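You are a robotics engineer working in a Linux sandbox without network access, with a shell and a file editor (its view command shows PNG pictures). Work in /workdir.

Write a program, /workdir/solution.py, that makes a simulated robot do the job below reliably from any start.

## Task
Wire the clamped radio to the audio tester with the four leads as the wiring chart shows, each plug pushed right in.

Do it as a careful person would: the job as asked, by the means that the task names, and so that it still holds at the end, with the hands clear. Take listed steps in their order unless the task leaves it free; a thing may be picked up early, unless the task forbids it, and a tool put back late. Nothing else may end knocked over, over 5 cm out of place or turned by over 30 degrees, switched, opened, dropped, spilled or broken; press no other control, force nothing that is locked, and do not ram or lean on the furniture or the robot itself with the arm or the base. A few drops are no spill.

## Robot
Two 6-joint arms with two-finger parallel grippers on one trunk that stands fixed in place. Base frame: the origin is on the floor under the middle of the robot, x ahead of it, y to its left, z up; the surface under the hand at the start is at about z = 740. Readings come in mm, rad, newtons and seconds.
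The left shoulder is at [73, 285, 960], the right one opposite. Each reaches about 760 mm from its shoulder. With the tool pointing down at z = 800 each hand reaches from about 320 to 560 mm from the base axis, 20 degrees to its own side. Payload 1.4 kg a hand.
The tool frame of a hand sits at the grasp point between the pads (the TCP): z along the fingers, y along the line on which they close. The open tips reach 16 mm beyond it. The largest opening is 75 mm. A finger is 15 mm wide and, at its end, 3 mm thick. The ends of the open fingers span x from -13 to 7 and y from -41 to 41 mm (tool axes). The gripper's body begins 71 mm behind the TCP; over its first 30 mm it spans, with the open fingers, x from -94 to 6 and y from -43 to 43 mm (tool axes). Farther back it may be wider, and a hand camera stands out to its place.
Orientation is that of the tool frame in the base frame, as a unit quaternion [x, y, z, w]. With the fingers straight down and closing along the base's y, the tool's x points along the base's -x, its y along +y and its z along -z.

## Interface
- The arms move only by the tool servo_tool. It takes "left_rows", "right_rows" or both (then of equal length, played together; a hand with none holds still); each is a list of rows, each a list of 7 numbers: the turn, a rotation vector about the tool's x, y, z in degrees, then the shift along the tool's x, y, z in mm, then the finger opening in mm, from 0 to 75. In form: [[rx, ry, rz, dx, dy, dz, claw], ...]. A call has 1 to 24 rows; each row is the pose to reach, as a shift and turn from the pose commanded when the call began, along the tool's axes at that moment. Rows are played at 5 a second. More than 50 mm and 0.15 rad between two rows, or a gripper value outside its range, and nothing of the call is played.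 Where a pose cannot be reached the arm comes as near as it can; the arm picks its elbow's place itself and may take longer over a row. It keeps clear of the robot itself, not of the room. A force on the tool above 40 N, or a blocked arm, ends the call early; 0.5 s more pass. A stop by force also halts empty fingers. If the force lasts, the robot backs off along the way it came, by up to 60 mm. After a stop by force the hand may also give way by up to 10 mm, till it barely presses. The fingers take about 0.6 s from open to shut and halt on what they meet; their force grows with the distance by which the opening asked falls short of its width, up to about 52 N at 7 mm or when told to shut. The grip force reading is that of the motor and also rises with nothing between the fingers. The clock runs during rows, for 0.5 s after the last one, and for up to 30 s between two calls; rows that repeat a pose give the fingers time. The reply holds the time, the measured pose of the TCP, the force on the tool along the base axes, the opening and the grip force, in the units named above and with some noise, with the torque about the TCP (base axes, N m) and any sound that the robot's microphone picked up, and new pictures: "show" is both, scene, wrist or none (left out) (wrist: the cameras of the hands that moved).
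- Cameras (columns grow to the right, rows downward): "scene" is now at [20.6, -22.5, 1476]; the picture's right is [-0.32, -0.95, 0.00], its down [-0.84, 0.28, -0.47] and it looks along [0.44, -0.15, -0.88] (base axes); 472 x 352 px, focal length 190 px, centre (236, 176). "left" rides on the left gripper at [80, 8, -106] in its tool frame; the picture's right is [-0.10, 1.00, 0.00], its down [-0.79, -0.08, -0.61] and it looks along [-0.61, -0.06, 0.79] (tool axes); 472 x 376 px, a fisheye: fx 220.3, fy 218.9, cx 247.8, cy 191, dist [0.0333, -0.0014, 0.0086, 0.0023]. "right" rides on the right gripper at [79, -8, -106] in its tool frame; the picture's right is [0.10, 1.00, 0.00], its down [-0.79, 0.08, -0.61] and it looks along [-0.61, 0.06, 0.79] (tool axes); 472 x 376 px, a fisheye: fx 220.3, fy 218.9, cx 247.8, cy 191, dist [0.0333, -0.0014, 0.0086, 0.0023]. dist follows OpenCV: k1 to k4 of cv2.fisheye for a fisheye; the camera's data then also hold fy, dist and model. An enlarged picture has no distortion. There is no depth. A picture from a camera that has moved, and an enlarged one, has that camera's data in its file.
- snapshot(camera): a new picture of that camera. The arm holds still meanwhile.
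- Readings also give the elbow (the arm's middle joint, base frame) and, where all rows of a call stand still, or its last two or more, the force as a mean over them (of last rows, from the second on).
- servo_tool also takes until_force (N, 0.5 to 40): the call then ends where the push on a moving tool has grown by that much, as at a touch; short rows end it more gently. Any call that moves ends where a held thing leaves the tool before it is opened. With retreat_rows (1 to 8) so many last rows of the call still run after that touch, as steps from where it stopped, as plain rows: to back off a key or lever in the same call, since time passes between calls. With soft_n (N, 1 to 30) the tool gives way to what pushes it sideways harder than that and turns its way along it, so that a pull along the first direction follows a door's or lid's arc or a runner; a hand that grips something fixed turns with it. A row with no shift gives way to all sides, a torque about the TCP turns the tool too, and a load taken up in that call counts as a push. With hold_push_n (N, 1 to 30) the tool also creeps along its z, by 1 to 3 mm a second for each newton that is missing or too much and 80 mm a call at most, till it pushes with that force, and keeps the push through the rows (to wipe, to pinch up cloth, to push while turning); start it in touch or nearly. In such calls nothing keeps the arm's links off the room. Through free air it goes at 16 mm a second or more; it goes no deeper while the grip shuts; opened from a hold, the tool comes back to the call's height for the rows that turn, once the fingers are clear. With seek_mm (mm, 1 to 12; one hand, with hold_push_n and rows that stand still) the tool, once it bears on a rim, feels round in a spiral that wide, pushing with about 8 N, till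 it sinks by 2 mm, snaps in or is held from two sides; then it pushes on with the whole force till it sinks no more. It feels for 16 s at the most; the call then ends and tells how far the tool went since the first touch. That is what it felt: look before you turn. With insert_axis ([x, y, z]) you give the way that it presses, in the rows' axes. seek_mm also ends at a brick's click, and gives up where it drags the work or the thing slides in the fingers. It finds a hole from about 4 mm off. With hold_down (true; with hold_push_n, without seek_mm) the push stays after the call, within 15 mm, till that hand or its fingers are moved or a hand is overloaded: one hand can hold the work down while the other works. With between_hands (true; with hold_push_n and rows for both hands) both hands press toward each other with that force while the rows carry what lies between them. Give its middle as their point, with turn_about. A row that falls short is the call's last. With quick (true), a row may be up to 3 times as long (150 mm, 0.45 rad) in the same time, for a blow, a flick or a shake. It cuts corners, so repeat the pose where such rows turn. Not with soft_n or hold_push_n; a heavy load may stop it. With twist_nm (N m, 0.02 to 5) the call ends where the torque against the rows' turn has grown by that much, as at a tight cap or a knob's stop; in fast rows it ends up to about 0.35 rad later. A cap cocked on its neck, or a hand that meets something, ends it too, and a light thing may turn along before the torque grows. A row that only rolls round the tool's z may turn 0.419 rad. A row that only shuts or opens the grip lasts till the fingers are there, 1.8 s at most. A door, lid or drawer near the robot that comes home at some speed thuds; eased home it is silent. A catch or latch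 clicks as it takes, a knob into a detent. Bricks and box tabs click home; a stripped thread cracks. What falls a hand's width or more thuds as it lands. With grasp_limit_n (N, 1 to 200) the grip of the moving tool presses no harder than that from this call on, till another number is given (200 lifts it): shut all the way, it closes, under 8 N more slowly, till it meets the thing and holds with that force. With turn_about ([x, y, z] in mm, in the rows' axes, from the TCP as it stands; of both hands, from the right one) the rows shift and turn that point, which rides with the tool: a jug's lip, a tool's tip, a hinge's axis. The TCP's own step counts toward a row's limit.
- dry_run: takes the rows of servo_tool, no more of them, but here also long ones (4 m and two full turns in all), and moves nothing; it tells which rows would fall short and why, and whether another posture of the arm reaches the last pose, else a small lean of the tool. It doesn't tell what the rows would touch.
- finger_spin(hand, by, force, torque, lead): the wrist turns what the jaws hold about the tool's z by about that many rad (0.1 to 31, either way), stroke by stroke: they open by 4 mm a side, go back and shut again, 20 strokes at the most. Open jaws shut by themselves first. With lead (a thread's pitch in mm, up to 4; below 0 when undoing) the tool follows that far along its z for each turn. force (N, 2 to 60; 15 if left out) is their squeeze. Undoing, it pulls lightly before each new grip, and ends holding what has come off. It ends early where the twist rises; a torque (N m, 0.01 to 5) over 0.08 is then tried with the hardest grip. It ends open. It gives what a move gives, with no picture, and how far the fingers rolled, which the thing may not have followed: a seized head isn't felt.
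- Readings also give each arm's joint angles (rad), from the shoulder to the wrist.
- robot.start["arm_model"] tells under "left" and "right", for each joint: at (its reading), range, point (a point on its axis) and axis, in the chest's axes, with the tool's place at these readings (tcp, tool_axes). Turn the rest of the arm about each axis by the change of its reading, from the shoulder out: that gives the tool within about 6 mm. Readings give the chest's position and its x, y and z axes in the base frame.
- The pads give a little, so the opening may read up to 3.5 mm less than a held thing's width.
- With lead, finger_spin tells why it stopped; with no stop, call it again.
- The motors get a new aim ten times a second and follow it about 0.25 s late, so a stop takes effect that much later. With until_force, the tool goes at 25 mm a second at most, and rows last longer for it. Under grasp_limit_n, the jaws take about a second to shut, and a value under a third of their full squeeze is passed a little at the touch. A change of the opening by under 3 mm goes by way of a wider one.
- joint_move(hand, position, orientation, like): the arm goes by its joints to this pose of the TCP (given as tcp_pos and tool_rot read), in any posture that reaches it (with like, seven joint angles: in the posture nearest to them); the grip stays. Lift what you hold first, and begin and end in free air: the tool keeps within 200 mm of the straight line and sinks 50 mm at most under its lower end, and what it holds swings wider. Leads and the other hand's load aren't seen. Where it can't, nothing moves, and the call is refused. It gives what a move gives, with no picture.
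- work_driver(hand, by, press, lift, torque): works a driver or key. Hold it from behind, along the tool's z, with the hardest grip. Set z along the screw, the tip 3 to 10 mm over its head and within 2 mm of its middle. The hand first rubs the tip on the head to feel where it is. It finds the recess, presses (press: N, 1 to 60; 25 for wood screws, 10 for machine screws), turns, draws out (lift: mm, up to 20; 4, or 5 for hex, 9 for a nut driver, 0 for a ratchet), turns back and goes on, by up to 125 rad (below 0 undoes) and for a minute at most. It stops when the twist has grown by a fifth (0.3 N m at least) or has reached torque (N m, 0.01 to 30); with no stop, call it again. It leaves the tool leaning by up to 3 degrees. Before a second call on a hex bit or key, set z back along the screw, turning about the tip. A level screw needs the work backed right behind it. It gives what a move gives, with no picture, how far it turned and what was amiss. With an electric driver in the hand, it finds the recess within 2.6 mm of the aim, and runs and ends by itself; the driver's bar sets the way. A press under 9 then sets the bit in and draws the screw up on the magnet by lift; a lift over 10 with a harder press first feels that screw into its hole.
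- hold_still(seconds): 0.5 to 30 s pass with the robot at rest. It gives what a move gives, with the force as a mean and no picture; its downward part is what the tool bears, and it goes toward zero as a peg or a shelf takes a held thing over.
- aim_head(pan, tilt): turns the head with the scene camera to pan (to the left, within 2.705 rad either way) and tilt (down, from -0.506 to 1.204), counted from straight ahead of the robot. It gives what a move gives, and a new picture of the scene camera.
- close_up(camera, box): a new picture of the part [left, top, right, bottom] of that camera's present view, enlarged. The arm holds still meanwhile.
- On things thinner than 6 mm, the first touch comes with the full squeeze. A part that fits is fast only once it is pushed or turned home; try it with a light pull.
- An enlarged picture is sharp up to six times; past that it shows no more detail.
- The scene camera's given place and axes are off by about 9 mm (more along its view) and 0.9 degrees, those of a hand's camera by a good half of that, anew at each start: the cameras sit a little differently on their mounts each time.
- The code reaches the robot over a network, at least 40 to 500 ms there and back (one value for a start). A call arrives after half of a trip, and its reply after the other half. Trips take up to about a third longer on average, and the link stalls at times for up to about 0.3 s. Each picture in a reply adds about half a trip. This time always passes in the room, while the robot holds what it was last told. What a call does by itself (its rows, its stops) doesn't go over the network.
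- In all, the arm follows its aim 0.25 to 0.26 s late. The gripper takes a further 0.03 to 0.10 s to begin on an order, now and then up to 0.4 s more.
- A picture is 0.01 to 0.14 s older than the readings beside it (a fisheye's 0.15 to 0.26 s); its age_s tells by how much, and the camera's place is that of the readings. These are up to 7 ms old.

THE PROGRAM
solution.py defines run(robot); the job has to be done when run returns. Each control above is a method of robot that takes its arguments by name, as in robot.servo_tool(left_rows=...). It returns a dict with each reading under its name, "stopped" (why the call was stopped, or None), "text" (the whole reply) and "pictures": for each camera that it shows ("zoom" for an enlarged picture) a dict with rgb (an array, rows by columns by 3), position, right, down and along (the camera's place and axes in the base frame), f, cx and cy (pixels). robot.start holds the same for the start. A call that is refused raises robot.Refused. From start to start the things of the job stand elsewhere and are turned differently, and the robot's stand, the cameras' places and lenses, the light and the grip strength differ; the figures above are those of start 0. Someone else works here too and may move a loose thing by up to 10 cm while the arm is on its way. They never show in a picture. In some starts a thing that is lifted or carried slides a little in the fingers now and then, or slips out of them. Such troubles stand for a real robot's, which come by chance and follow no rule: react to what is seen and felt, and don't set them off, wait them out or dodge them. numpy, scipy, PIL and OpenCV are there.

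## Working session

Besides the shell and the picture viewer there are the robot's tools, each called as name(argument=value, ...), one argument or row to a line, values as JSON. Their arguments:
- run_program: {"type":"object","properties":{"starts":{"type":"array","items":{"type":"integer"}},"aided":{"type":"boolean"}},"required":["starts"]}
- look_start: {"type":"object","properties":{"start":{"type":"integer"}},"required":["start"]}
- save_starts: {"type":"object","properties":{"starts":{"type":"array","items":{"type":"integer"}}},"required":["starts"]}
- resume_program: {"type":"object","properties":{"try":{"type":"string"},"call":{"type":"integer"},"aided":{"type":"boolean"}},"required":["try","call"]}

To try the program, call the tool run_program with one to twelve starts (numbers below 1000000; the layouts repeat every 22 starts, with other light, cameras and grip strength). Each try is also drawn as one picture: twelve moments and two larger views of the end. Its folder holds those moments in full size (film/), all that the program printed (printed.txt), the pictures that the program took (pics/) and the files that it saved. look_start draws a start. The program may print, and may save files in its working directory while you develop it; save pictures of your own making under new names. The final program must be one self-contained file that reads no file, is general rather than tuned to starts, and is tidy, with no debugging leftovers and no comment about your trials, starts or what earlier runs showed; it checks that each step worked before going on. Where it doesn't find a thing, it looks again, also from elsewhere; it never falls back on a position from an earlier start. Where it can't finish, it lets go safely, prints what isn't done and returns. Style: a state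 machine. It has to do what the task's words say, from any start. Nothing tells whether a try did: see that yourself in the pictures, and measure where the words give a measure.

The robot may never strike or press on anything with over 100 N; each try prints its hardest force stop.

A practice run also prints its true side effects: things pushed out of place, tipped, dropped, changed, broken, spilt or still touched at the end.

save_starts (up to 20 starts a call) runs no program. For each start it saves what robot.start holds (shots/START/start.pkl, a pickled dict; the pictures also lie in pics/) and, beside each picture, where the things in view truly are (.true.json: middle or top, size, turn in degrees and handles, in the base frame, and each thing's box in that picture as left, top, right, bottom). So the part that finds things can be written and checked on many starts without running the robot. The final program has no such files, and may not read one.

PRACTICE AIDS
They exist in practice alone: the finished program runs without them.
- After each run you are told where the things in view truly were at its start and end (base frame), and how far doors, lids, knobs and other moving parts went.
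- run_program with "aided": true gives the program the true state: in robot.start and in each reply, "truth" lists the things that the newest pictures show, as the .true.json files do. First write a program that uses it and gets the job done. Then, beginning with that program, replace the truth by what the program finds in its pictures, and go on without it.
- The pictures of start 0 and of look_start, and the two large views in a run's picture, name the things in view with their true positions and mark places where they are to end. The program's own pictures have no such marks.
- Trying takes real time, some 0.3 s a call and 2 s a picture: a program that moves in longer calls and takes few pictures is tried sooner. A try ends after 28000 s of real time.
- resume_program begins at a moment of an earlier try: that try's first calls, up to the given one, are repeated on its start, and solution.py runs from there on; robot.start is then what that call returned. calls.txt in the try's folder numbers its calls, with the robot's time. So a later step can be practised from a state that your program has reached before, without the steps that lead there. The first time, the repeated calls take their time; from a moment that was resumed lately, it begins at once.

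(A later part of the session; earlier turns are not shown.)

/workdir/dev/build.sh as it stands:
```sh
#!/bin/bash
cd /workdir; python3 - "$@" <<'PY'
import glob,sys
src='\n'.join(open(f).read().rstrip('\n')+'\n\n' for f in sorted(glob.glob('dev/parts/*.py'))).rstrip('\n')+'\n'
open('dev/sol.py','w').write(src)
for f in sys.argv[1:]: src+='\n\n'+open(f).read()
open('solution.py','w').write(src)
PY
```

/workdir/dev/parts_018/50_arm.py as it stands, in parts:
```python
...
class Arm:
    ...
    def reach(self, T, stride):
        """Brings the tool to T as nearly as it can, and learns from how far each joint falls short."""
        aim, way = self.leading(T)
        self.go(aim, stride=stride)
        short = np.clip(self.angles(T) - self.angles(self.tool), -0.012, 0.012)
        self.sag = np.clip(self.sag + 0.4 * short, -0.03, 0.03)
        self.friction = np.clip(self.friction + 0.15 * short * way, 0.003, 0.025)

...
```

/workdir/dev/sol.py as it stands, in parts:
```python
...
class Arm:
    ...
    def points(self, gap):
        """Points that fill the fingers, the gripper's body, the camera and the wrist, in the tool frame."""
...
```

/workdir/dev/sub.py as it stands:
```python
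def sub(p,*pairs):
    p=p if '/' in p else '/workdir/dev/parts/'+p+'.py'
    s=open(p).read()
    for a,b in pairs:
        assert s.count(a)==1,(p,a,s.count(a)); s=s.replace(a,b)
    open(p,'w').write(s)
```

View /workdir/tmp/a.png

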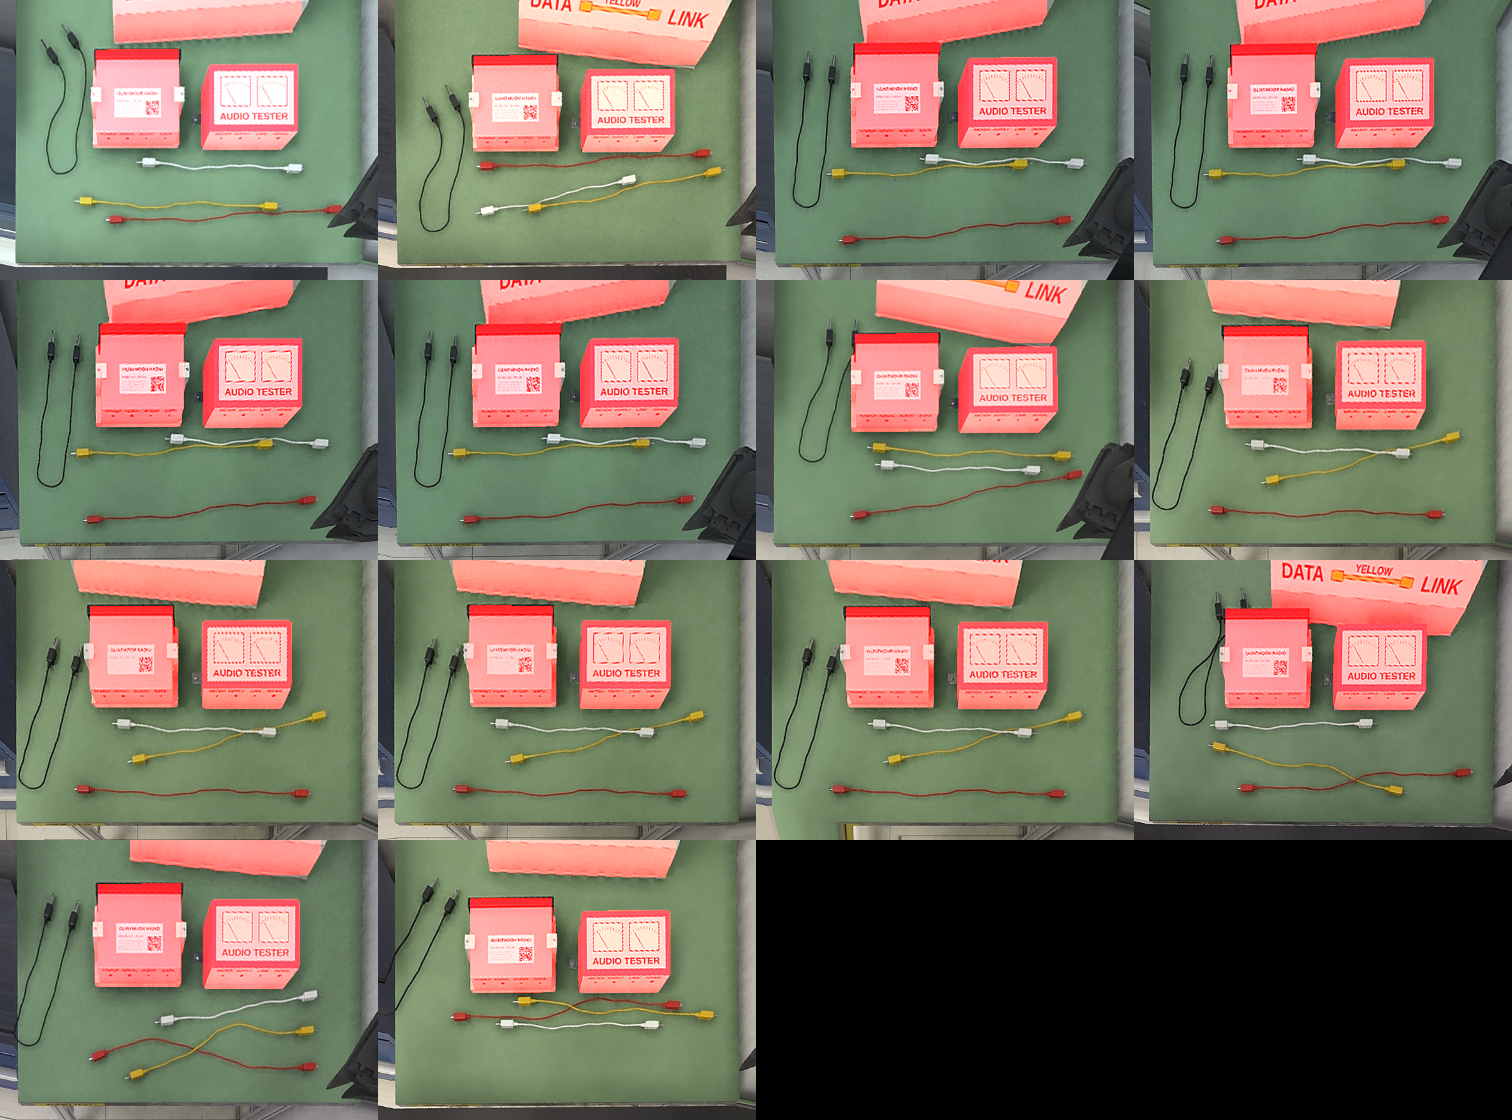

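```bash
cd /workdir; python3 - <<'EOF'
import sys,re; sys.path.insert(0,'dev')
from sub import sub
sub('30_scene',
(''' & (points[..., 0] > bench.front + 150) & view''',''' & view'''),
('(reach < reach.min() + 40)','(np.abs(reach - np.percentile(reach, 25)) < 25)'))
EOF
bash dev/build.sh dev/hook.py; python3 dev/t_units.py '0[012]*' | grep -v "^00[2-6]" | python3 -c "
import sys,re,numpy as np
R=[]
for l in sys.stdin:
    v=[float(x) for x in re.findall(r'-?[\d.]+',l.split(' ',1)[1])]
    if len(v)!=8: print(l.strip()); continue
    R.append([v[1]-v[0],v[3]-v[2],v[4]-v[0],v[6]-v[4],v[5]-v[7],v[3]-v[5]])
print(len(R)); print(np.percentile(R,[0,5,50,95,100],axis=0).round())
"; bash dev/brief.sh 021 | grep -v "^[0-9.]* \[[0-9]*\] \(white\|red\|yellow\).* OK$" | cut -c1-210
```

```text
011_start1/pics/006_scene.png 199 895 -486 330 [[800.0, 261.0]]
011_start8/pics/006_scene.png 220 907 -561 246 [[822.0, 175.0]]
011_start9/pics/006_scene.png 205 901 -501 318 [[806.0, 252.0]]
53
[[669. 798. 252.  -8. 257. 273.]
 [676. 801. 254.  -8. 260. 277.]
 [696. 816. 261.  -4. 265. 283.]
 [711. 829. 265.   0. 271. 291.]
 [714. 834. 266.   6. 271. 293.]]
== 021_start70
288.8 [66] tug black left [557.2 114.5] by [-200.    0.] | shut 1.9 0.1 !!tug no cable is between the fingers
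318.3 [69] tug black right [399.1 127.6] by [-141.    51.3] |~ shut 3.1 5.5
356.9 [71] tug black left [452.6 103.9] by [-141.    51.3] | shut 2.2 53.9 !!tug no cable is between the fingers
381.7 [73] tug black left [471.2 100.3] by [-141.    51.3] | shut 2.2 54.0 !!tug no cable is between the fingers
406.1 [75] tug black left [475.7  99. ] by [-141.    51.3] | shut 2.2 53.9 !!tug no cable is between the fingers
431.1 [77] tug black left [454.8 100.3] by [-141.    51.3] | [stop] !!tug stopped in row 2 (left hand): the held thing left t
455.9 [79] black left -> radio lean 35 roll 0 at [535.9 155.2] 18 | [stop] !!approach stopped in row 12 (left hand): the force on th
471.5 [80] tug black left [497.6 100.7] by [-141.    51.3] | [stop] !!tug stopped in row 2 (left hand): the held thing left t
498.0 [82] black left -> radio lean 35 roll 0 at [535.9 155.2] 18 | [stop] !!approach stopped in row 8 (left hand): the force on the
512.5 [83] tug black left [476.7 100.1] by [-141.    51.3] | shut 2.2 53.6 !!tug no cable is between the fingers
538.0 [85] black left -> radio lean 35 roll 0 at [535.9 155.2] 18 | [stop] !!approach stopped in row 11 (left hand): the force on th
553.4 [86] tug black left [475.9 100.3] by [-141.    51.3] | shut 3.0 4.9
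580.4 [88] black left -> radio lean 35 roll 0 at [514.9 159.7] 6 | [stop] !!approach stopped in row 11 (left hand): the force on th
593.8 END seated 6 rounds 31 calls 357 pics 135 real 1137 cpu 189
== 021_start72
118.8 [30] white right -> tester lean 30 roll 21 at [ 384.7 -273.2] -78 |~b~bb~bb [stop] !!grasp stopped in row 1 (right hand): the force on the t
258.1 [60] yellow right -> tester lean 35 roll 0 at [ 404.2 -469.7] -78 | [stop] !!approach stopped in row 3 (right hand): the force on th
269.0 [61] yellow right -> tester lean 35 roll 0 at [ 404.2 -469.7] -78 | [stop] !!approach stopped in row 3 (right hand): the force on th
385.6 [84] tug black left [391.3 123.9] by [-55.   95.3] | shut 2.8 9.5
416.5 [87] black left -> radio lean 35 roll 0 at [533.2 181.3] 12 |bbb h....E.P.*~. OK
469.0 [99] black left -> tester RELAY lean 30 roll -14 spot [390.2 177.8] 34 at [503.2 145.3] 24 |bbb shut 15.8 10.7 laid
500.9 [103] black right -> tester lean 35 roll 0 at [386.2 164.8] 66 |b~bbb h...E.< h...E.P*. OK r1.0 w1.0 b1.0 r1.0 w1.0 y0.88 b1.0 y1.0
563.7 END seated 8 rounds 17 calls 413 pics 177 real 1297 cpu 140
== 021_start76
11.2 END seated None rounds 0 calls 14 pics 12 real 19 cpu 1
== 021_start77
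~ !!learn the fingertips are not seen !!learn the fingertips are not seen~ !!learn the fingertips are not seen~ !!learn the fingertips are not seen~ !!learn the fingertips are not seen
144.2 END seated 0 rounds 37 calls 147 pics 57 real 207 cpu 6
== 021_start79
10.5 END seated None rounds 0 calls 12 pics 10 real 16 cpu 1
== 021_start80
159.6 [39] yellow left -> tester RELAY lean 45 roll 0 spot [ 358.8 -212.6] -34 at [ 259.8 -270.1] -114 |~~~b~~~b~~~b laid
360.0 [81] tug black left [541.9 208.2] by [-187.9   68.4] |~ shut 2.8 5.9
389.5 [83] tug black left [338.6 212.4] by [-84.3  70.7] | shut 3.1 6.7
418.1 [85] tug black left [460.9 219.9] by [-141.    51.3] | [stop] !!tug stopped in row 2 (left hand): the held thing left t
441.9 [87] tug black left [479.4 219. ] by [-141.    51.3] | shut 3.1 6.4
468.0 [89] black left -> radio lean 35 roll 0 at [424.8 275.9] 0 |bbbbbbbb !!grasp the fingers do not get down to the plug
492.2 [98] black left -> radio lean 35 roll 0 at [424.8 275.9] 0 |bbb H !!carry the plug is not seen in the fingers [note] [note]
524.3 [103] tug black left [393.5 239.7] by [-70.   0.] | shut 3.1 6.3
550.2 [105] black left -> radio lean 35 roll 0 at [390.3 241.4] 36 |bbbb h......E.P*. OK
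596.6 [119] black right -> tester lean 20 roll -7 at [330.3  61.4] -30 |bbb h....E.P*. OK [stop] !!choose stopped in row 9 (right hand): the arm was block w1.0 r1.0 r1.0 b1.0 b1.0 y1.0 y1.0 w1.0
641.2 END seated 8 rounds 21 calls 460 pics 187 real 1403 cpu 171
== 021_start82
~
375.6 [66] tug black left [598.2 173.9] by [-187.9  -68.4] | shut 2.3 0.0 !!tug no cable is between the fingers
407.1 [69] tug black left [579.7 116.1] by [-200.    0.] | [stop] !!tug stopped in row 14 (left hand): the force on the too
423.8 [70] tug black left [598.  173.8] by [-187.9  -68.4] | [stop] !!tug stopped in row 13 (left hand): the force on the too
441.1 [71] tug black left [579.4 116.2] by [-200.    0.] | [stop] !!tug stopped in row 14 (left hand): the force on the too
458.5 [72] tug black left [598.1 173.9] by [-187.9  -68.4] | [stop] !!tug stopped in row 14 (left hand): the force on the too
475.9 [73] tug black left [575.4 117.4] by [-200.    0.] | [stop] !!tug stopped in row 14 (left hand): the force on the too
493.8 [74] tug black left [598. 174.] by [-187.9  -68.4] | [stop] !!tug stopped in row 14 (left hand): the force on the too
511.5 [75] tug black left [579.7 116. ] by [-200.    0.] | [stop] !!tug stopped in row 9 (left hand): the force on the tool
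528.6 [76] tug black left [598.3 173.9] by [-187.9  -68.4] | [stop] !!tug stopped in row 14 (left hand): the force on the too
546.2 [77] tug black left [578.7 116.3] by [-200.    0.] | [stop] !!tug stopped in row 14 (left hand): the force on the too
563.8 [78] tug black left [618.  168.9] by [-187.9  -68.4] | [stop] !!tug stopped in row 11 (left hand): the force on the too
581.7 [79] tug black left [578.7 116.2] by [-200.    0.] | [stop] !!tug stopped in row 14 (left hand): the force on the too
600.1 END seated 6 rounds 31 calls 315 pics 135 real 1096 cpu 183
== 021_start91
368.9 [76] tug black left [601.3 274.7] by [-187.9  -68.4] | shut 2.1 0.0 !!tug no cable is between the fingers
400.6 [79] tug black left [418.8 267. ] by [-84.3 -70.7] | [stop] !!tug stopped in row 2 (left hand): the held thing left t
426.3 [81] tug black left [417.9 270.2] by [-84.3 -70.7] | shut 2.6 21.9
453.8 [83] tug black left [312.3 234.9] by [ -26.  -147.7] |~ !!tug no cable is between the fingers
484.3 [85] tug black left [295.6 209.8] by [-12.2  68.9] |~ !!tug no cable is between the fingers
513.5 [87] black left -> radio RELAY lean 0 roll -14 spot [384.1 207.1] 0 at [291.6 211.6] -18 |b replanned (array([ 20., -21.]), False) ~~~b~~~b~~~b~b~~~b~~~bb !!grasp the fingers do not get down to the plug
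593.6 [96] black right -> radio lean 20 roll -14 at [285.6 226.6] 156 |~~~b replanned (array([ 35., -21.]), False) ~~~BBB~~~B~~~B~B~B !!grasp the fingers do not get down to the plug
675.9 [105] tug black left [280.9 182.5] by [-12.2 -68.9] | !!tug no cable is between the fingers
702.5 [107] tug black left [274.1 196.8] by [-12.2 -68.9] | shut 4.7 24.4
732.8 [109] black left -> radio RELAY lean 0 roll -14 spot [384.1 207.1] 0 at [279.6 237.1] -30 |bb~b~bb shut 17.7 10.5 laid
778.3 [115] black left -> radio RELAY lean 10 roll 0 back spot [296.1 232.1] 74 at [377.1 204.1] -174 |B
795.4 [117] tug black left [246.1 234.1] by [  26.  -147.7] | [stop] !!tug stopped in row 2 (left hand): the held thing left t
824.1 [119] tug black left [251.3 232.9] by [  26.  -147.7] | [stop] !!tug stopped in row 2 (left hand): the held thing left t
851.5 [121] tug black left [254.4 231.7] by [  26.  -147.7] | [stop] !!tug stopped in row 2 (left hand): the held thing left t
878.8 END seated 6 rounds 31 calls 522 pics 212 real 2056 cpu 194
```

```bash
cd /workdir && wc -l dev/parts/*.py && cat dev/parts/00_head.py dev/parts/10_geometry.py dev/parts/50_arm.py
```

```text
   48 dev/parts/00_head.py
   81 dev/parts/10_geometry.py
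  165 dev/parts/20_view.py
  177 dev/parts/30_scene.py
   74 dev/parts/35_chart.py
  145 dev/parts/40_plug.py
  115 dev/parts/45_panel.py
  205 dev/parts/50_arm.py
  249 dev/parts/60_plan.py
  478 dev/parts/70_machine.py
 1737 total
"""Wire the clamped radio to the audio tester as the wiring chart shows.

Lengths are in mm and angles in rad. A pose is a 4 x 4 matrix in the base frame. A plug's frame sits in the
middle of its body with x along the pin; a panel's frame sits in the middle of its row of sockets with x into
the unit.
"""
import re
from collections import Counter
from dataclasses import dataclass, replace
from enum import Enum, auto
from itertools import combinations, islice, product

import cv2
import numpy as np
from numpy.linalg import inv, norm
from scipy.optimize import linear_sum_assignment
from scipy.spatial.transform import Rotation

BENCH_Z = 740.0
MAT_RGB = (112.0, 150.0, 112.0)
COLOURS = ("red", "yellow", "white", "black")
UNITS = ("radio", "tester")
ENDS = tuple(product(COLOURS, UNITS))

PLUG_HALF = np.array([15.0, 7.5, 7.5])
PLUG_ROUNDING = 2.5
PLUG_Z = BENCH_Z + PLUG_HALF[2]
GLINT = {"red": 0.15, "yellow": 0.15, "white": 0.05, "black": 0.3}          # of the outline, lost to reflections
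PIN_LENGTH = {"red": 10.0, "yellow": 14.0, "white": 14.0, "black": 30.0}
PIN_SHEEN = 1.4
PIN_RADIUS = {"red": 2.75, "yellow": 1.75, "white": 1.75, "black": 3.15}

SOCKETS = np.array([[0.0, y, 0.0] for y in (63, 21, -21, -63)])
SOCKET_Z = BENCH_Z + 46.0
LABEL_Z = 14.3
FACE = {"radio": (88.4, -27.5, 21.7), "tester": (93.8, -44.6, 21.7)}        # half width, foot, top
HOUSING = {"radio": ((-4, -101, -46), (175, 101, 27)), "tester": ((0, -95, -46), (141, 95, 23))}

FINGER = np.array([[7, 0, 16], [-3, 0, 16], [7, 3, 16], [-3, 3, 16],            # y counts from the pad outward
                   [7, 7, -5], [7, 0, -5], [-23, 0, -5], [-23, 5, -5],
                   [7, 0, -55], [7, 25, -55], [-70, 2, -55], [-70, 25, -55]], float)
FINGER_TIP = np.array([6.5, 1.5, 15.5])

OPEN, PINCH_OPEN = 27.0, 40.0               # the fingers' opening around a plug and around a cable
PINCHED = 2.0                               # the opening that holds a cable gently
LEAST_LEAN = 0.3                            # of the hand, for it to clear the panel while pushing a plug in
HOVER = 60.0                                # above a lying plug, for the first look at it
CARRY_Z, TRAVEL_Z = BENCH_Z + 80, BENCH_Z + 135
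# ---------------------------------------------------------------- geometry

def unit(v):
    v = np.asarray(v, float)
    return v / (norm(v, axis=-1, keepdims=True) + 1e-12)


def turn(vector):
    return cv2.Rodrigues(np.asarray(vector, float))[0]


def turn_of(matrix):
    return Rotation.from_matrix(matrix).as_rotvec()


def pose(position=(0, 0, 0), rotation=None):
    T = np.eye(4)
    T[:3, 3] = position
    if rotation is not None:
        T[:3, :3] = rotation
    return T


def level_pose(position, yaw):
    return pose(position, turn([0, 0, yaw]))


def heading(T):
    return float(np.arctan2(T[1, 0], T[0, 0]))


def wrap(angle):
    return (angle + np.pi) % (2 * np.pi) - np.pi


def place(T, points):
    return np.asarray(points, float) @ T[:3, :3].T + T[:3, 3]


def nudged(T, step):
    """T shifted by step[:3] and turned by step[3:], in its own axes."""
    return T @ pose(step[:3], turn(step[3:6]))


def shifted(T, offset):
    return pose(offset) @ T


def apart(A, B):
    """Distance and angle between two poses."""
    return norm(A[:3, 3] - B[:3, 3]), norm(turn_of(A[:3, :3].T @ B[:3, :3]))


def corners(xs, ys, zs):
    return np.array(list(product(xs, ys, zs)), float)


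def cuboid(T, low, high):
    return place(T, corners(*zip(low, high)))


def lattice(low, high, step=12.0):
    return corners(*[np.linspace(a, b, int((b - a) / step) + 2) for a, b in zip(low, high)])


def straight(A, B, stride=40.0):
    """Poses along the straight way from A to B, without A."""
    spin, way = turn_of(B[:3, :3] @ A[:3, :3].T), B[:3, 3] - A[:3, 3]
    n = int(max(1, np.ceil(norm(way) / stride), np.ceil(norm(spin) / 0.145)))
    return [pose(A[:3, 3] + way * k / n, turn(spin * k / n) @ A[:3, :3]) for k in range(1, n + 1)]


def through(*poses, stride=40.0):
    return [T for A, B in zip(poses, poses[1:]) for T in straight(A, B, stride)]


def box_gap(points, low, high):
    """Signed distance of points from an axis-parallel box."""
    d = np.maximum(np.asarray(low) - points, points - np.asarray(high))
    return norm(np.maximum(d, 0), axis=-1) + np.minimum(d.max(-1), 0)

# ---------------------------------------------------------------- arms

class Interrupted(Exception):
    """A move ended early, or has no way."""


class Arm:
    """One arm. Its joints are soft, so the pose that it aims at and the pose that it reads are kept apart."""
    JOINTS = [0, 1, 3, 4, 5, 6]
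    STIFFNESS = np.array([80e3, 80e3, 80e3, 10e3, 10e3, 10e3])          # N mm per rad
    FRICTION = np.array([3.5, 10, 5, 6.5, 4.5, 5]) / 1000               # by so much a joint trails its aim
    WORKING = np.array([0.3, 0.5, 1.5, 1.0, 1.57, 0.0])
    FOLDED = np.array([-0.5, -0.5, 2.2, 1.2, 1.57, 0.0])

    def __init__(self, robot, side):
        self.robot, self.side = robot, side
        model, chest = robot.start["arm_model"][side], np.array(robot.start["chest position"])
        self.zero, self.limits = np.array(model["at"])[self.JOINTS], np.array(model["range"])[self.JOINTS]
        self.pivots, self.axes = np.array(model["point"])[self.JOINTS] + chest, unit(model["axis"])[self.JOINTS]
        self.zero_pose = pose(model["tcp"] + chest, Rotation.from_matrix(np.array(model["tool_axes"]).T).as_matrix())
        self._read(robot.start)
        self.aim, self.opening = self.tool, float(np.clip(self.gap, 0, 75))
        self.lens, self.lens_tool = View(robot.start["pictures"][side]), self.tool
        self.camera_offset = None
        self.rest = self.FOLDED.copy()
        self.lag, self.unsure = np.zeros(6), True
        self.heard = Counter()

    def _read(self, reply):
        side = self.side
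        self.tool = pose(reply[f"{side}_tcp_pos"], Rotation.from_quat(reply[f"{side}_tool_rot"]).as_matrix())
        self.joints = np.array(reply[f"{side}_joint angles"])[self.JOINTS]
        self.gap = reply[f"{side}_finger_gap"]

    def _call(self, control, **arguments):
        reply = control(**arguments)
        self.heard.update(re.findall(r"\w+", str(reply.get("heard"))))
        return reply

    def forward(self, joints):
        """The tool's pose at these joint angles, and its Jacobian."""
        T, pivots, axes = np.eye(4), [], []
        for pivot, axis, angle in zip(self.pivots, self.axes, joints - self.zero):
            pivots.append(place(T, pivot))
            axes.append(T[:3, :3] @ axis)
            rotation = turn(axis * angle)
            T = T @ pose(pivot - rotation @ pivot, rotation)
        T = T @ self.zero_pose
        return T, np.vstack([np.cross(axes, T[:3, 3] - np.array(pivots)).T, np.transpose(axes)])

    def solve(self, T, margin=0.0):
        """Joint angles that reach T and keep `margin` from their limits and from a straight elbow, or None."""
        low, high = self.limits[:, 0] + margin, self.limits[:, 1] - margin
        low[2] = 0.3 + 3 * margin
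        joints, weights = self.WORKING, np.array([1, 1, 1, 200, 200, 200])
        for _ in range(30):
            there, jacobian = self.forward(joints)
            error = weights * np.r_[T[:3, 3] - there[:3, 3], turn_of(T[:3, :3] @ there[:3, :3].T)]
            if norm(error) < 0.05:
                return joints
            jacobian = jacobian * weights[:, None]
            step = np.linalg.solve(jacobian.T @ jacobian + 4 * np.eye(6), jacobian.T @ error)
            joints = np.clip(joints + step * min(1, 0.5 / np.abs(step).max()), low, high)
        return None

    def reaches(self, *poses):
        return all(self.solve(T, 0.1) is not None for T in poses)

    def stretch(self, T):
        """From 0 to 1, how near to straight the elbow is at T; the straighter it is, the more the arm sways."""
        return ramp(self.angles(T)[2], 1.0, 0.6)

    def points(self, gap):
        """Points that fill the fingers, the gripper's body, the camera and the wrist, in the tool frame."""
        fingers = [lattice([np.interp(z, [-55, 16], [-70, -3]), 0, z], [7, np.interp(z, [-55, -5, 16], [25, 7, 3]), z])
                   for z in np.linspace(-66, 16, 9)]
        finger = np.vstack(fingers) + [0, gap / 2, 0]
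        camera = place(inv(self.lens_tool), self.lens.origin) + [5, 0, -6]
        return np.vstack([finger, finger * [1, -1, 1], lattice([-94, -43, -101], [6, 43, -71]),
                          lattice(camera - 22, camera + 22), lattice([-85, -48, -240], [5, 48, -101], 30)])

    def play(self, poses, opening=None, **options):
        """Aims at these poses in turn. Raises Interrupted at a stop that was not asked for."""
        self.opening = self.opening if opening is None else float(opening)
        for first in range(0, len(poses), 24):
            part = poses[first:first + 24]
            steps = [inv(self.aim) @ T for T in part]
            rows = [np.r_[np.degrees(turn_of(D[:3, :3])), D[:3, 3], self.opening].tolist() for D in steps]
            reply = self._call(self.robot.servo_tool, **{f"{self.side}_rows": rows}, **options)
            self._read(reply)
            self.aim = self.tool if reply["stopped"] else part[-1]
            self.unsure |= bool(reply["stopped"])
            if reply["stopped"] and "until_force" not in options:
                raise Interrupted(reply["stopped"])

    def turns(self, A, B):
        """How far the joints turn to take the tool from A to B, both near where it is."""
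        weights = np.array([1, 1, 1, 200, 200, 200])
        way = np.r_[B[:3, 3] - A[:3, 3], turn_of(B[:3, :3] @ A[:3, :3].T)]
        return np.linalg.lstsq(self.forward(self.joints)[1] * weights[:, None], way * weights, rcond=0.01)[0]

    def turned(self, T, turns):
        """T carried along with the tool when the joints turn so far."""
        return self.forward(self.joints + turns)[0] @ inv(self.forward(self.joints)[0]) @ T

    def glide(self, poses, opening=None, **options):
        """Plays poses that end in free air. Where the tool comes to rest tells anew where the robot truly aims."""
        way = [self.aim] + poses
        self.play(poses, opening, **options)
        for A, B in list(zip(way, way[1:]))[-4:]:
            self.lag = np.clip(self.lag + self.turns(A, B), -self.FRICTION, self.FRICTION)
        surprise = self.lag - self.turns(self.tool, self.aim)
        if not self.unsure and apart(way[0], way[-1])[0] < 55:
            surprise = 0.5 * np.clip(surprise, -0.012, 0.012)
        self.aim, self.unsure = self.turned(self.aim, surprise), False

    def go(self, *poses, opening=None, stride=30.0, **options):
        self.glide(through(self.aim, *poses, stride=stride), opening, **options)

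    def grip(self, opening, **options):
        self.play([self.aim] * 2, opening, **options)

    def swing(self, joints, opening=None):
        """Goes to these joint angles by turning the joints evenly."""
        start = self.solve(self.aim)
        way = [self.forward(q)[0] for q in np.linspace(self.joints if start is None else start, joints, 200)]
        stops = [self.aim]
        for T, following in zip(way, way[1:]):
            if (np.array(apart(stops[-1], following)) > (40, 0.12)).any():
                stops.append(T)
        self.glide(through(*stops, way[-1], stride=49), opening)

    def travel(self, T, opening=None):
        """Goes to T in a straight line if the arm can follow one, else by its joints."""
        if all(self.solve(X) is not None for X in straight(self.aim, T)):
            self.go(T, opening=opening)
        else:
            self.swing(self.angles(T), opening)

    def angles(self, T):
        joints = self.solve(T)
        if joints is None:
            raise Interrupted("out of reach")
        return joints

    def leading(self, T):
        """The aim that brings the tool to T although its joints stick."""
        return self.turned(T, self.FRICTION * np.clip(self.turns(self.tool, T) / 0.004, -1, 1))

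    def pressing(self, T, point, force):
        """The aim that bends the joints just so that the tool, held at T, bears on `point` with this force."""
        joints = self.angles(T)
        torques = self.forward(joints)[1].T @ np.r_[force, np.cross(point - T[:3, 3], force)]
        return self.forward(np.clip(joints + torques / self.STIFFNESS, *self.limits.T))[0]

    def look(self, points):
        """An enlarged picture of these points from the hand's camera, once the arm has stopped swaying."""
        offset = np.zeros(3) if self.camera_offset is None else self.camera_offset
        for attempt in range(4):
            if attempt:
                self._read(self._call(self.robot.hold_still, seconds=attempt))
            box = self.lens.frame(place(self.lens_tool, place(inv(self.tool), points) - offset))
            picture = self._call(self.robot.close_up, camera=self.side, box=box)["pictures"]["zoom"]
            sway = picture["position"] - place(self.tool @ inv(self.lens_tool), self.lens.origin)
            self.tool = shifted(self.tool, sway)
            if norm(sway) < 1:
                break
        return View(picture, self.tool[:3, :3] @ offset, self.lens.mat)

    def fingers(self):
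        return finger_bodies(self.tool, self.gap)


def leaning(lean):
    """The tool's axes in a plug's frame: fingers down, and tipped toward the pin by `lean`."""
    return turn([0, -lean, 0]) @ np.diag([-1.0, 1.0, -1.0])


@dataclass(frozen=True)
class Hold:
    """A way to grip a plug; with `backward` the hand is turned round, which serves only for moving the plug."""
    lean: float
    roll: float = 0.0
    backward: bool = False

    @property
    def cost(self):
        return (abs(self.lean - 0.58) + abs(self.roll)) / 0.44 + self.backward

    @property
    def pushes(self):
        return self.lean > LEAST_LEAN and not self.backward

    @property
    def upright(self):
        return replace(self, roll=0.0)

    @property
    def pose(self):
        """The tool's pose in the plug's frame: above cables on the mat, and short of the plug's front."""
        axes = leaning(self.lean)
        heel, toe = axes @ FINGER[0], axes @ FINGER[1]
        ahead = min(4.0, 8.5 - 24.5 * np.tan(0.75 - self.lean)) if self.pushes else 4.0
        return (pose(rotation=turn([self.roll, 0, 0]) @ turn([0, 0, np.pi * self.backward]))
                @ pose([ahead - toe[0], 0, 4.3 - PLUG_HALF[2] - heel[2]], axes))
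```

```bash
cd /workdir && cat dev/parts/60_plan.py
```

```text
# ---------------------------------------------------------------- what to do next

@dataclass
class Step:
    """Work on one end of a lead: the end that belongs in `unit`."""
    cost: float
    colour: str
    unit: str
    arm: Arm


@dataclass
class Job(Step):
    """Take the plug that lies at `plug` to its socket, or else lay it down at the handier `spot`."""
    plug: np.ndarray
    hold: Hold
    spot: np.ndarray = None


@dataclass
class Tug(Step):
    """Pinch the cable with the tool at `pinch` and shift it by `pull`, to bring its plug within reach."""
    pinch: np.ndarray
    pull: np.ndarray


class Workplace:
    """The bench, the units and the plugs that sit in them."""

    def __init__(self, bench, panels):
        self.bench, self.panels = bench, panels
        self.sockets = {}
        self.seated = set()
        self.failures = Counter()           # by end, a pair of colour and unit
        self.misses = Counter()             # pushes beside the hole, by end
        self.fumbles = Counter()            # failed grasps in a row, by end
        self.phantoms = []                  # what looked like a plug from the head but not from close by

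    @property
    def face_x(self):
        return min(panel.pose[0, 3] for panel in self.panels.values())

    def in_socket(self, colour, name, short=0.0):
        """A plug's pose in its panel's frame when it is `short` of being right in."""
        return pose(SOCKETS[self.sockets[name][colour]] - [PLUG_HALF[0] + short, 0, 0])

    def socket(self, colour, name, short=0.0):
        return self.panels[name].pose @ self.in_socket(colour, name, short)

    def solids(self):
        """What stands on the bench, as boxes (pose, low corner, high corner); the last one holds the chart."""
        return ([(panel.pose, *HOUSING[name]) for name, panel in self.panels.items()]
                + [(self.socket(*end), (-28, -8, -8), (15, 8, 8)) for end in sorted(self.seated)]
                + [(self.panels["radio"].pose, (180, -520, -46), (420, 95, 320))])

    def gaps(self, points):
        """How far points keep from the solids, the wall, the tool cabinet and the robot's stand."""
        gaps = [box_gap(place(inv(T), points), low, high) for T, low, high in self.solids()]
        return np.min([*gaps, points[:, 1] - self.bench.right + 30,
                       box_gap(points, (self.bench.front + 210, self.bench.left + 35, 0), (2000, 2000, 980)),
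                       box_gap(points, (-500, -500, 0), (170, 500, 895))], 0)

    def clearance(self, arm, tool, opening=OPEN):
        """How far the hand keeps from all these, even if it is tilted by some degrees more than it reads."""
        points = arm.points(opening)
        return (self.gaps(place(tool, points)) - 0.08 * norm(points, axis=1)).min()

    def anchor(self, colour):
        """Where the cable leaves the lead's seated plug, or None."""
        return next((self.socket(*end, 25)[:3, 3] for end in self.seated if end[0] == colour), None)


class Planner:
    """Chooses the next step from one layout."""
    HOLDS = sorted((Hold(*np.radians([lean, roll]), backward) for roll in range(-21, 22, 7) for lean, backward in
                    [*product((0, 10), (False, True)), *product(range(20, 46, 5), [False])]), key=lambda hold: hold.cost)

    def __init__(self, work, layout, arms):
        self.work, self.layout, self.arms = work, layout, arms
        self.loose = {colour: [(score, T) for score, T in layout.plugs(colour) if not any(
            kind == colour and norm(T[:3, 3] - spot) < 12 for kind, spot in work.phantoms)] for colour in COLOURS}

    def open_ends(self):
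        """For each end that is not in its socket: its colour, its unit and where its plug lies, or None."""
        middle = np.mean([panel.pose[1, 3] for panel in self.work.panels.values()])
        for colour in COLOURS:
            names = [name for name in UNITS if (colour, name) not in self.work.seated]
            plugs = sorted((T for _, T in self.loose[colour][:len(names)]), key=lambda T: -T[1, 3])
            if len(plugs) == 1 and plugs[0][1, 3] < middle:
                names.reverse()
            yield from ((colour, name, plug) for name, plug in zip(names, plugs + [None, None]))

    def choose(self):
        """The cheapest step that brings an open end nearer to its socket, or None."""
        best = None
        for urgency, colour, name, plug in sorted(((self.urgency(*end), *end) for end in self.open_ends()), key=lambda e: e[0]):
            if best is not None and best.cost <= urgency:
                break
            step = self.tug(colour, name, plug) if self.remote(plug) else None
            if step is None and plug is not None and self.work.fumbles[colour, name] < 2:
                step = self.job(colour, name, plug, self.arms)
            if step is None and not self.remote(plug):
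                step = self.tug(colour, name, plug)
            if step is not None:
                step.cost += urgency
                best = step if best is None or step.cost < best.cost else best
        return best

    def remote(self, plug):
        """Whether a plug is out of sight or lies far back, so that it had better be drawn forward by its cable."""
        return plug is None or plug[0, 3] > self.work.face_x + 110

    def urgency(self, colour, name, plug):
        """Least for plugs that later ones would shut in and for a lead that is half done; the long black one comes last."""
        cost = 0.8 * self.work.failures[colour, name]
        if colour == "black":
            return cost + (20 if self.remote(plug) else 25 + 6 * (name == "tester"))
        if plug is not None and plug[0, 3] < self.work.face_x:
            ys = [panel.pose[1, 3] for panel in self.work.panels.values()]
            away = box_gap(plug[:2, 3], (self.work.face_x, min(ys) - 80), (np.inf, max(ys) + 80))
            cost -= 4 * ramp(away, 220, 60) + 8 * ramp(away, 100, 40)
        return cost + 16 - 4 * (self.work.anchor(colour) is not None)

    def usable(self, colour):
        """The holds for a plug; the black one's long pin must stay in the camera's view."""
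        return [hold for hold in self.HOLDS if colour != "black" or hold.lean < 0.65]

    def holds(self, arm, plug, among):
        """Those of the holds with which an arm can grip a lying plug, with their costs."""
        for hold in among:
            tool = plug @ hold.pose
            clearance = min(self.work.clearance(arm, tool), 12)
            if clearance > 0 and arm.reaches(tool, shifted(tool, [0, 0, HOVER + 20])):
                yield hold.cost + (12 - clearance) / 6 + 3 * arm.stretch(tool), hold

    def pushing_holds(self, arm, colour, name):
        """The holds with which an arm can push a plug into its socket."""
        able = {hold for hold in self.usable(colour) if hold.pushes and not hold.roll and arm.reaches(
            *(self.work.socket(colour, name, short) @ hold.pose for short in (-8, 90)))}
        return [hold for hold in self.HOLDS if hold.upright in able]

    def job(self, colour, name, plug, arms):
        """The plainest way to take a lying plug to its socket, or else to a handier place; or None."""
        room = self.layout.room(colour)
        covered = 1.5 * ramp(self.layout.at(room, place(plug, corners([-12, -4, 4, 12], [0], [0]))).min(), 9, 4)
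        pushing = {arm: self.pushing_holds(arm, colour, name) for arm in self.arms}
        options = []
        for arm in arms:
            stretch = ramp(norm((self.work.socket(colour, name)[:3, 3] - arm.pivots[0])[:2]), 450, 620)
            options += [(cost + stretch, True, arm, hold) for cost, hold in islice(self.holds(arm, plug, pushing[arm]), 8)]
        if min((option[0] for option in options), default=np.inf) > 3:
            options += [(cost + 2.5, False, arm, hold) for arm in arms for cost, hold in islice(self.holds(arm, plug, self.usable(colour)), 10)]
        tried = set()
        for cost, direct, arm, hold in sorted(options, key=lambda option: option[0]):
            if (direct, arm, hold.upright) not in tried:
                tried.add((direct, arm, hold.upright))
                spot = None if direct else self.relay_spot(colour, name, plug, arm, hold.upright, pushing)
                if direct or spot is not None:
                    return Job(0.5 * cost + covered, colour, name, arm, plug, hold, spot)
        return None

    def unhandiness(self, T, room):
        """How badly a plug would lie at T for picking it up."""
        return (2 * ramp(self.layout.at(room, place(T, corners([-20, 0, 20], [0], [0]))).min(), 40, 8)
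                + 3 * ramp(self.work.gaps(T[None, :3, 3])[0], 75, 20) + 4 * ramp(T[0, 3], 420, 720)
                + 3 * ramp(self.work.bench.inside(T[:3, 3]), 85, 10) + 3 * ramp(abs(heading(T)), 1.6, 2.3))

    def relay_spot(self, colour, name, plug, giver, hold, pushing):
        """A free place on the mat where an arm can lay a plug down for one of the pushing holds, or None."""
        bench, room, socket = self.work.bench, self.layout.room(None), self.work.socket(colour, name)[:3, 3]
        takers, anchor = [arm for arm in self.arms if pushing[arm]], self.work.anchor(colour)
        points = corners(np.arange(bench.front + 55, self.work.face_x - 50, 22), np.arange(bench.right + 60, bench.left - 60, 25), [PLUG_Z])
        if anchor is not None:
            points = points[norm(points - anchor, axis=1) < max(norm(plug[:3, 3] - anchor), norm(socket - anchor) + 20)]
        spots = [level_pose(point, yaw) for point in points for yaw in (0, 0.6, -0.6, 1.3, -1.3)
                 if norm((point - giver.pivots[0])[:2]) < 600 and any(norm((point - arm.pivots[0])[:2]) < 590 for arm in takers)]
        costs = [self.unhandiness(T, room) + 0.3 * abs(heading(T)) + norm(T[:3, 3] - socket) / 800 for T in spots]
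        best, least = None, np.inf
        for k in np.argsort(costs)[:300]:
            tool = spots[k] @ hold.pose
            if costs[k] < least and self.work.clearance(giver, tool) > 8 and giver.reaches(tool):
                for arm in takers:
                    beyond = shifted(spots[k], 15 * unit((tool[:3, 3] - arm.pivots[0]) * [1, 1, 0]))
                    for cost, _ in islice(self.holds(arm, beyond, pushing[arm][:12]), 1):
                        best, least = (spots[k], costs[k] + cost) if costs[k] + cost < least else (best, least)
        return best

    def tug(self, colour, name, plug):
        """A pull at the cable of a plug that cannot be gripped where it lies, or that is out of sight; or None."""
        anchor, end = self.work.anchor(colour), None if plug is None else place(plug, [-10, 0, 0])
        others = [anchor] if anchor is not None else [T[:3, 3] for _, T in self.loose[colour]]
        if plug is None and others:
            points, along = self.layout.strand(colour, others[0])
            end = points[(points[:, 0] + along / 2).argmax()] if len(points) else None
        points, along = self.layout.strand(colour, end)
        if not len(points):
            return None
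        end = points[along.argmin()] if end is None else end
        room, crowd = self.layout.room(colour), (norm(points[:, None] - points, axis=2) < 20).sum(1)
        costs = np.abs(along - 75) / 150 + 2 * ramp(self.layout.at(room, points), 32, 10)
        free = (along > 40) & (along < 400) & (crowd < 1.35 * np.median(crowd))
        tethers = np.full(len(points), np.inf)
        if anchor is not None:
            free &= norm(points - anchor, axis=1) > 85
            tethers = np.maximum(norm(points - anchor, axis=1), 0.8 * (along.max() - along))
        options = []
        while free.any() and len(options) < 8:
            k = np.where(free, costs, np.inf).argmin()
            free &= norm(points - points[k], axis=1) > 20
            for arm in self.arms:
                for cost, pinch in islice(self.pinches(arm, cable_pose(points, points[k])), 2):
                    options += [(costs[k] + cost + rest, arm, pinch, pull) for rest, pull in islice(
                        self.pulls(arm, pinch, end, along[k], room, points[k] if anchor is None else anchor, tethers[k]), 1)]
        return Tug(2.0, colour, name, *min(options, key=lambda option: option[0])[1:]) if options else None

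    def pinches(self, arm, cable):
        """The tool's poses in which an arm can pinch a cable, with their costs."""
        outward = (cable[:3, 3] - arm.pivots[0])[:2]
        about = np.pi * (cable[:2, 0] @ outward < 0)
        for askew, lean in product((0, 0.45, -0.45), (0.0, 0.25, 0.45)):
            pinch = cable @ pose([0, 0, 8.5], turn([0, 0, about + askew]) @ leaning(lean))
            if (norm(outward) < 620 and self.work.clearance(arm, pinch, PINCH_OPEN) > 6
                    and arm.reaches(pinch, shifted(pinch, [0, 0, 90])) and arm.stretch(pinch) < 0.5):
                yield abs(askew) + lean / 2 + arm.stretch(pinch), pinch

    def pulls(self, arm, pinch, end, trailing, room, anchor, tether):
        """Shifts of a pinched cable, within `tether` of the anchor, and how badly its trailing end then lies."""
        options = []
        for angle, length in product(np.radians(np.arange(0, 360, 20)), (70, 110, 150, 200)):
            pull = length * np.array([np.cos(angle), np.sin(angle), 0])
            hand, tail = pinch[:3, 3] * [1, 1, 0], end * [1, 1, 0]
            slack = max(norm(tail - hand), 0.9 * trailing)
            for _ in range(10):
                hand = hand + pull / 10
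                tail = hand + unit(tail - hand) * min(slack, norm(tail - hand))
            rest = level_pose(tail + [0, 0, PLUG_Z], np.arctan2(*(tail - hand)[1::-1]))
            if norm((tail - end)[:2]) > 40 and self.work.bench.inside(hand) > 30 and norm((hand - anchor)[:2]) < tether:
                options.append((self.unhandiness(rest, room) + length / 300, pull))
        for cost, pull in sorted(options, key=lambda option: option[0])[:20]:
            stops = [shifted(pinch, pull * share) for share in (0.25, 0.5, 0.75, 1)]
            if all(self.work.clearance(arm, T, PINCH_OPEN) > 6 for T in stops) and arm.reaches(*stops[1::2]):
                yield cost, pull


def cable_pose(points, near):
    """A level pose on the cable that these points cover, next to `near` and with x along the cable."""
    points = points[norm(points - points[norm(points - near, axis=1).argmin()], axis=1) < 14]
    way = np.linalg.svd(points - points.mean(0), full_matrices=False)[2][0]
    return level_pose([*points.mean(0)[:2], PLUG_Z], np.arctan2(way[1], way[0]))
```

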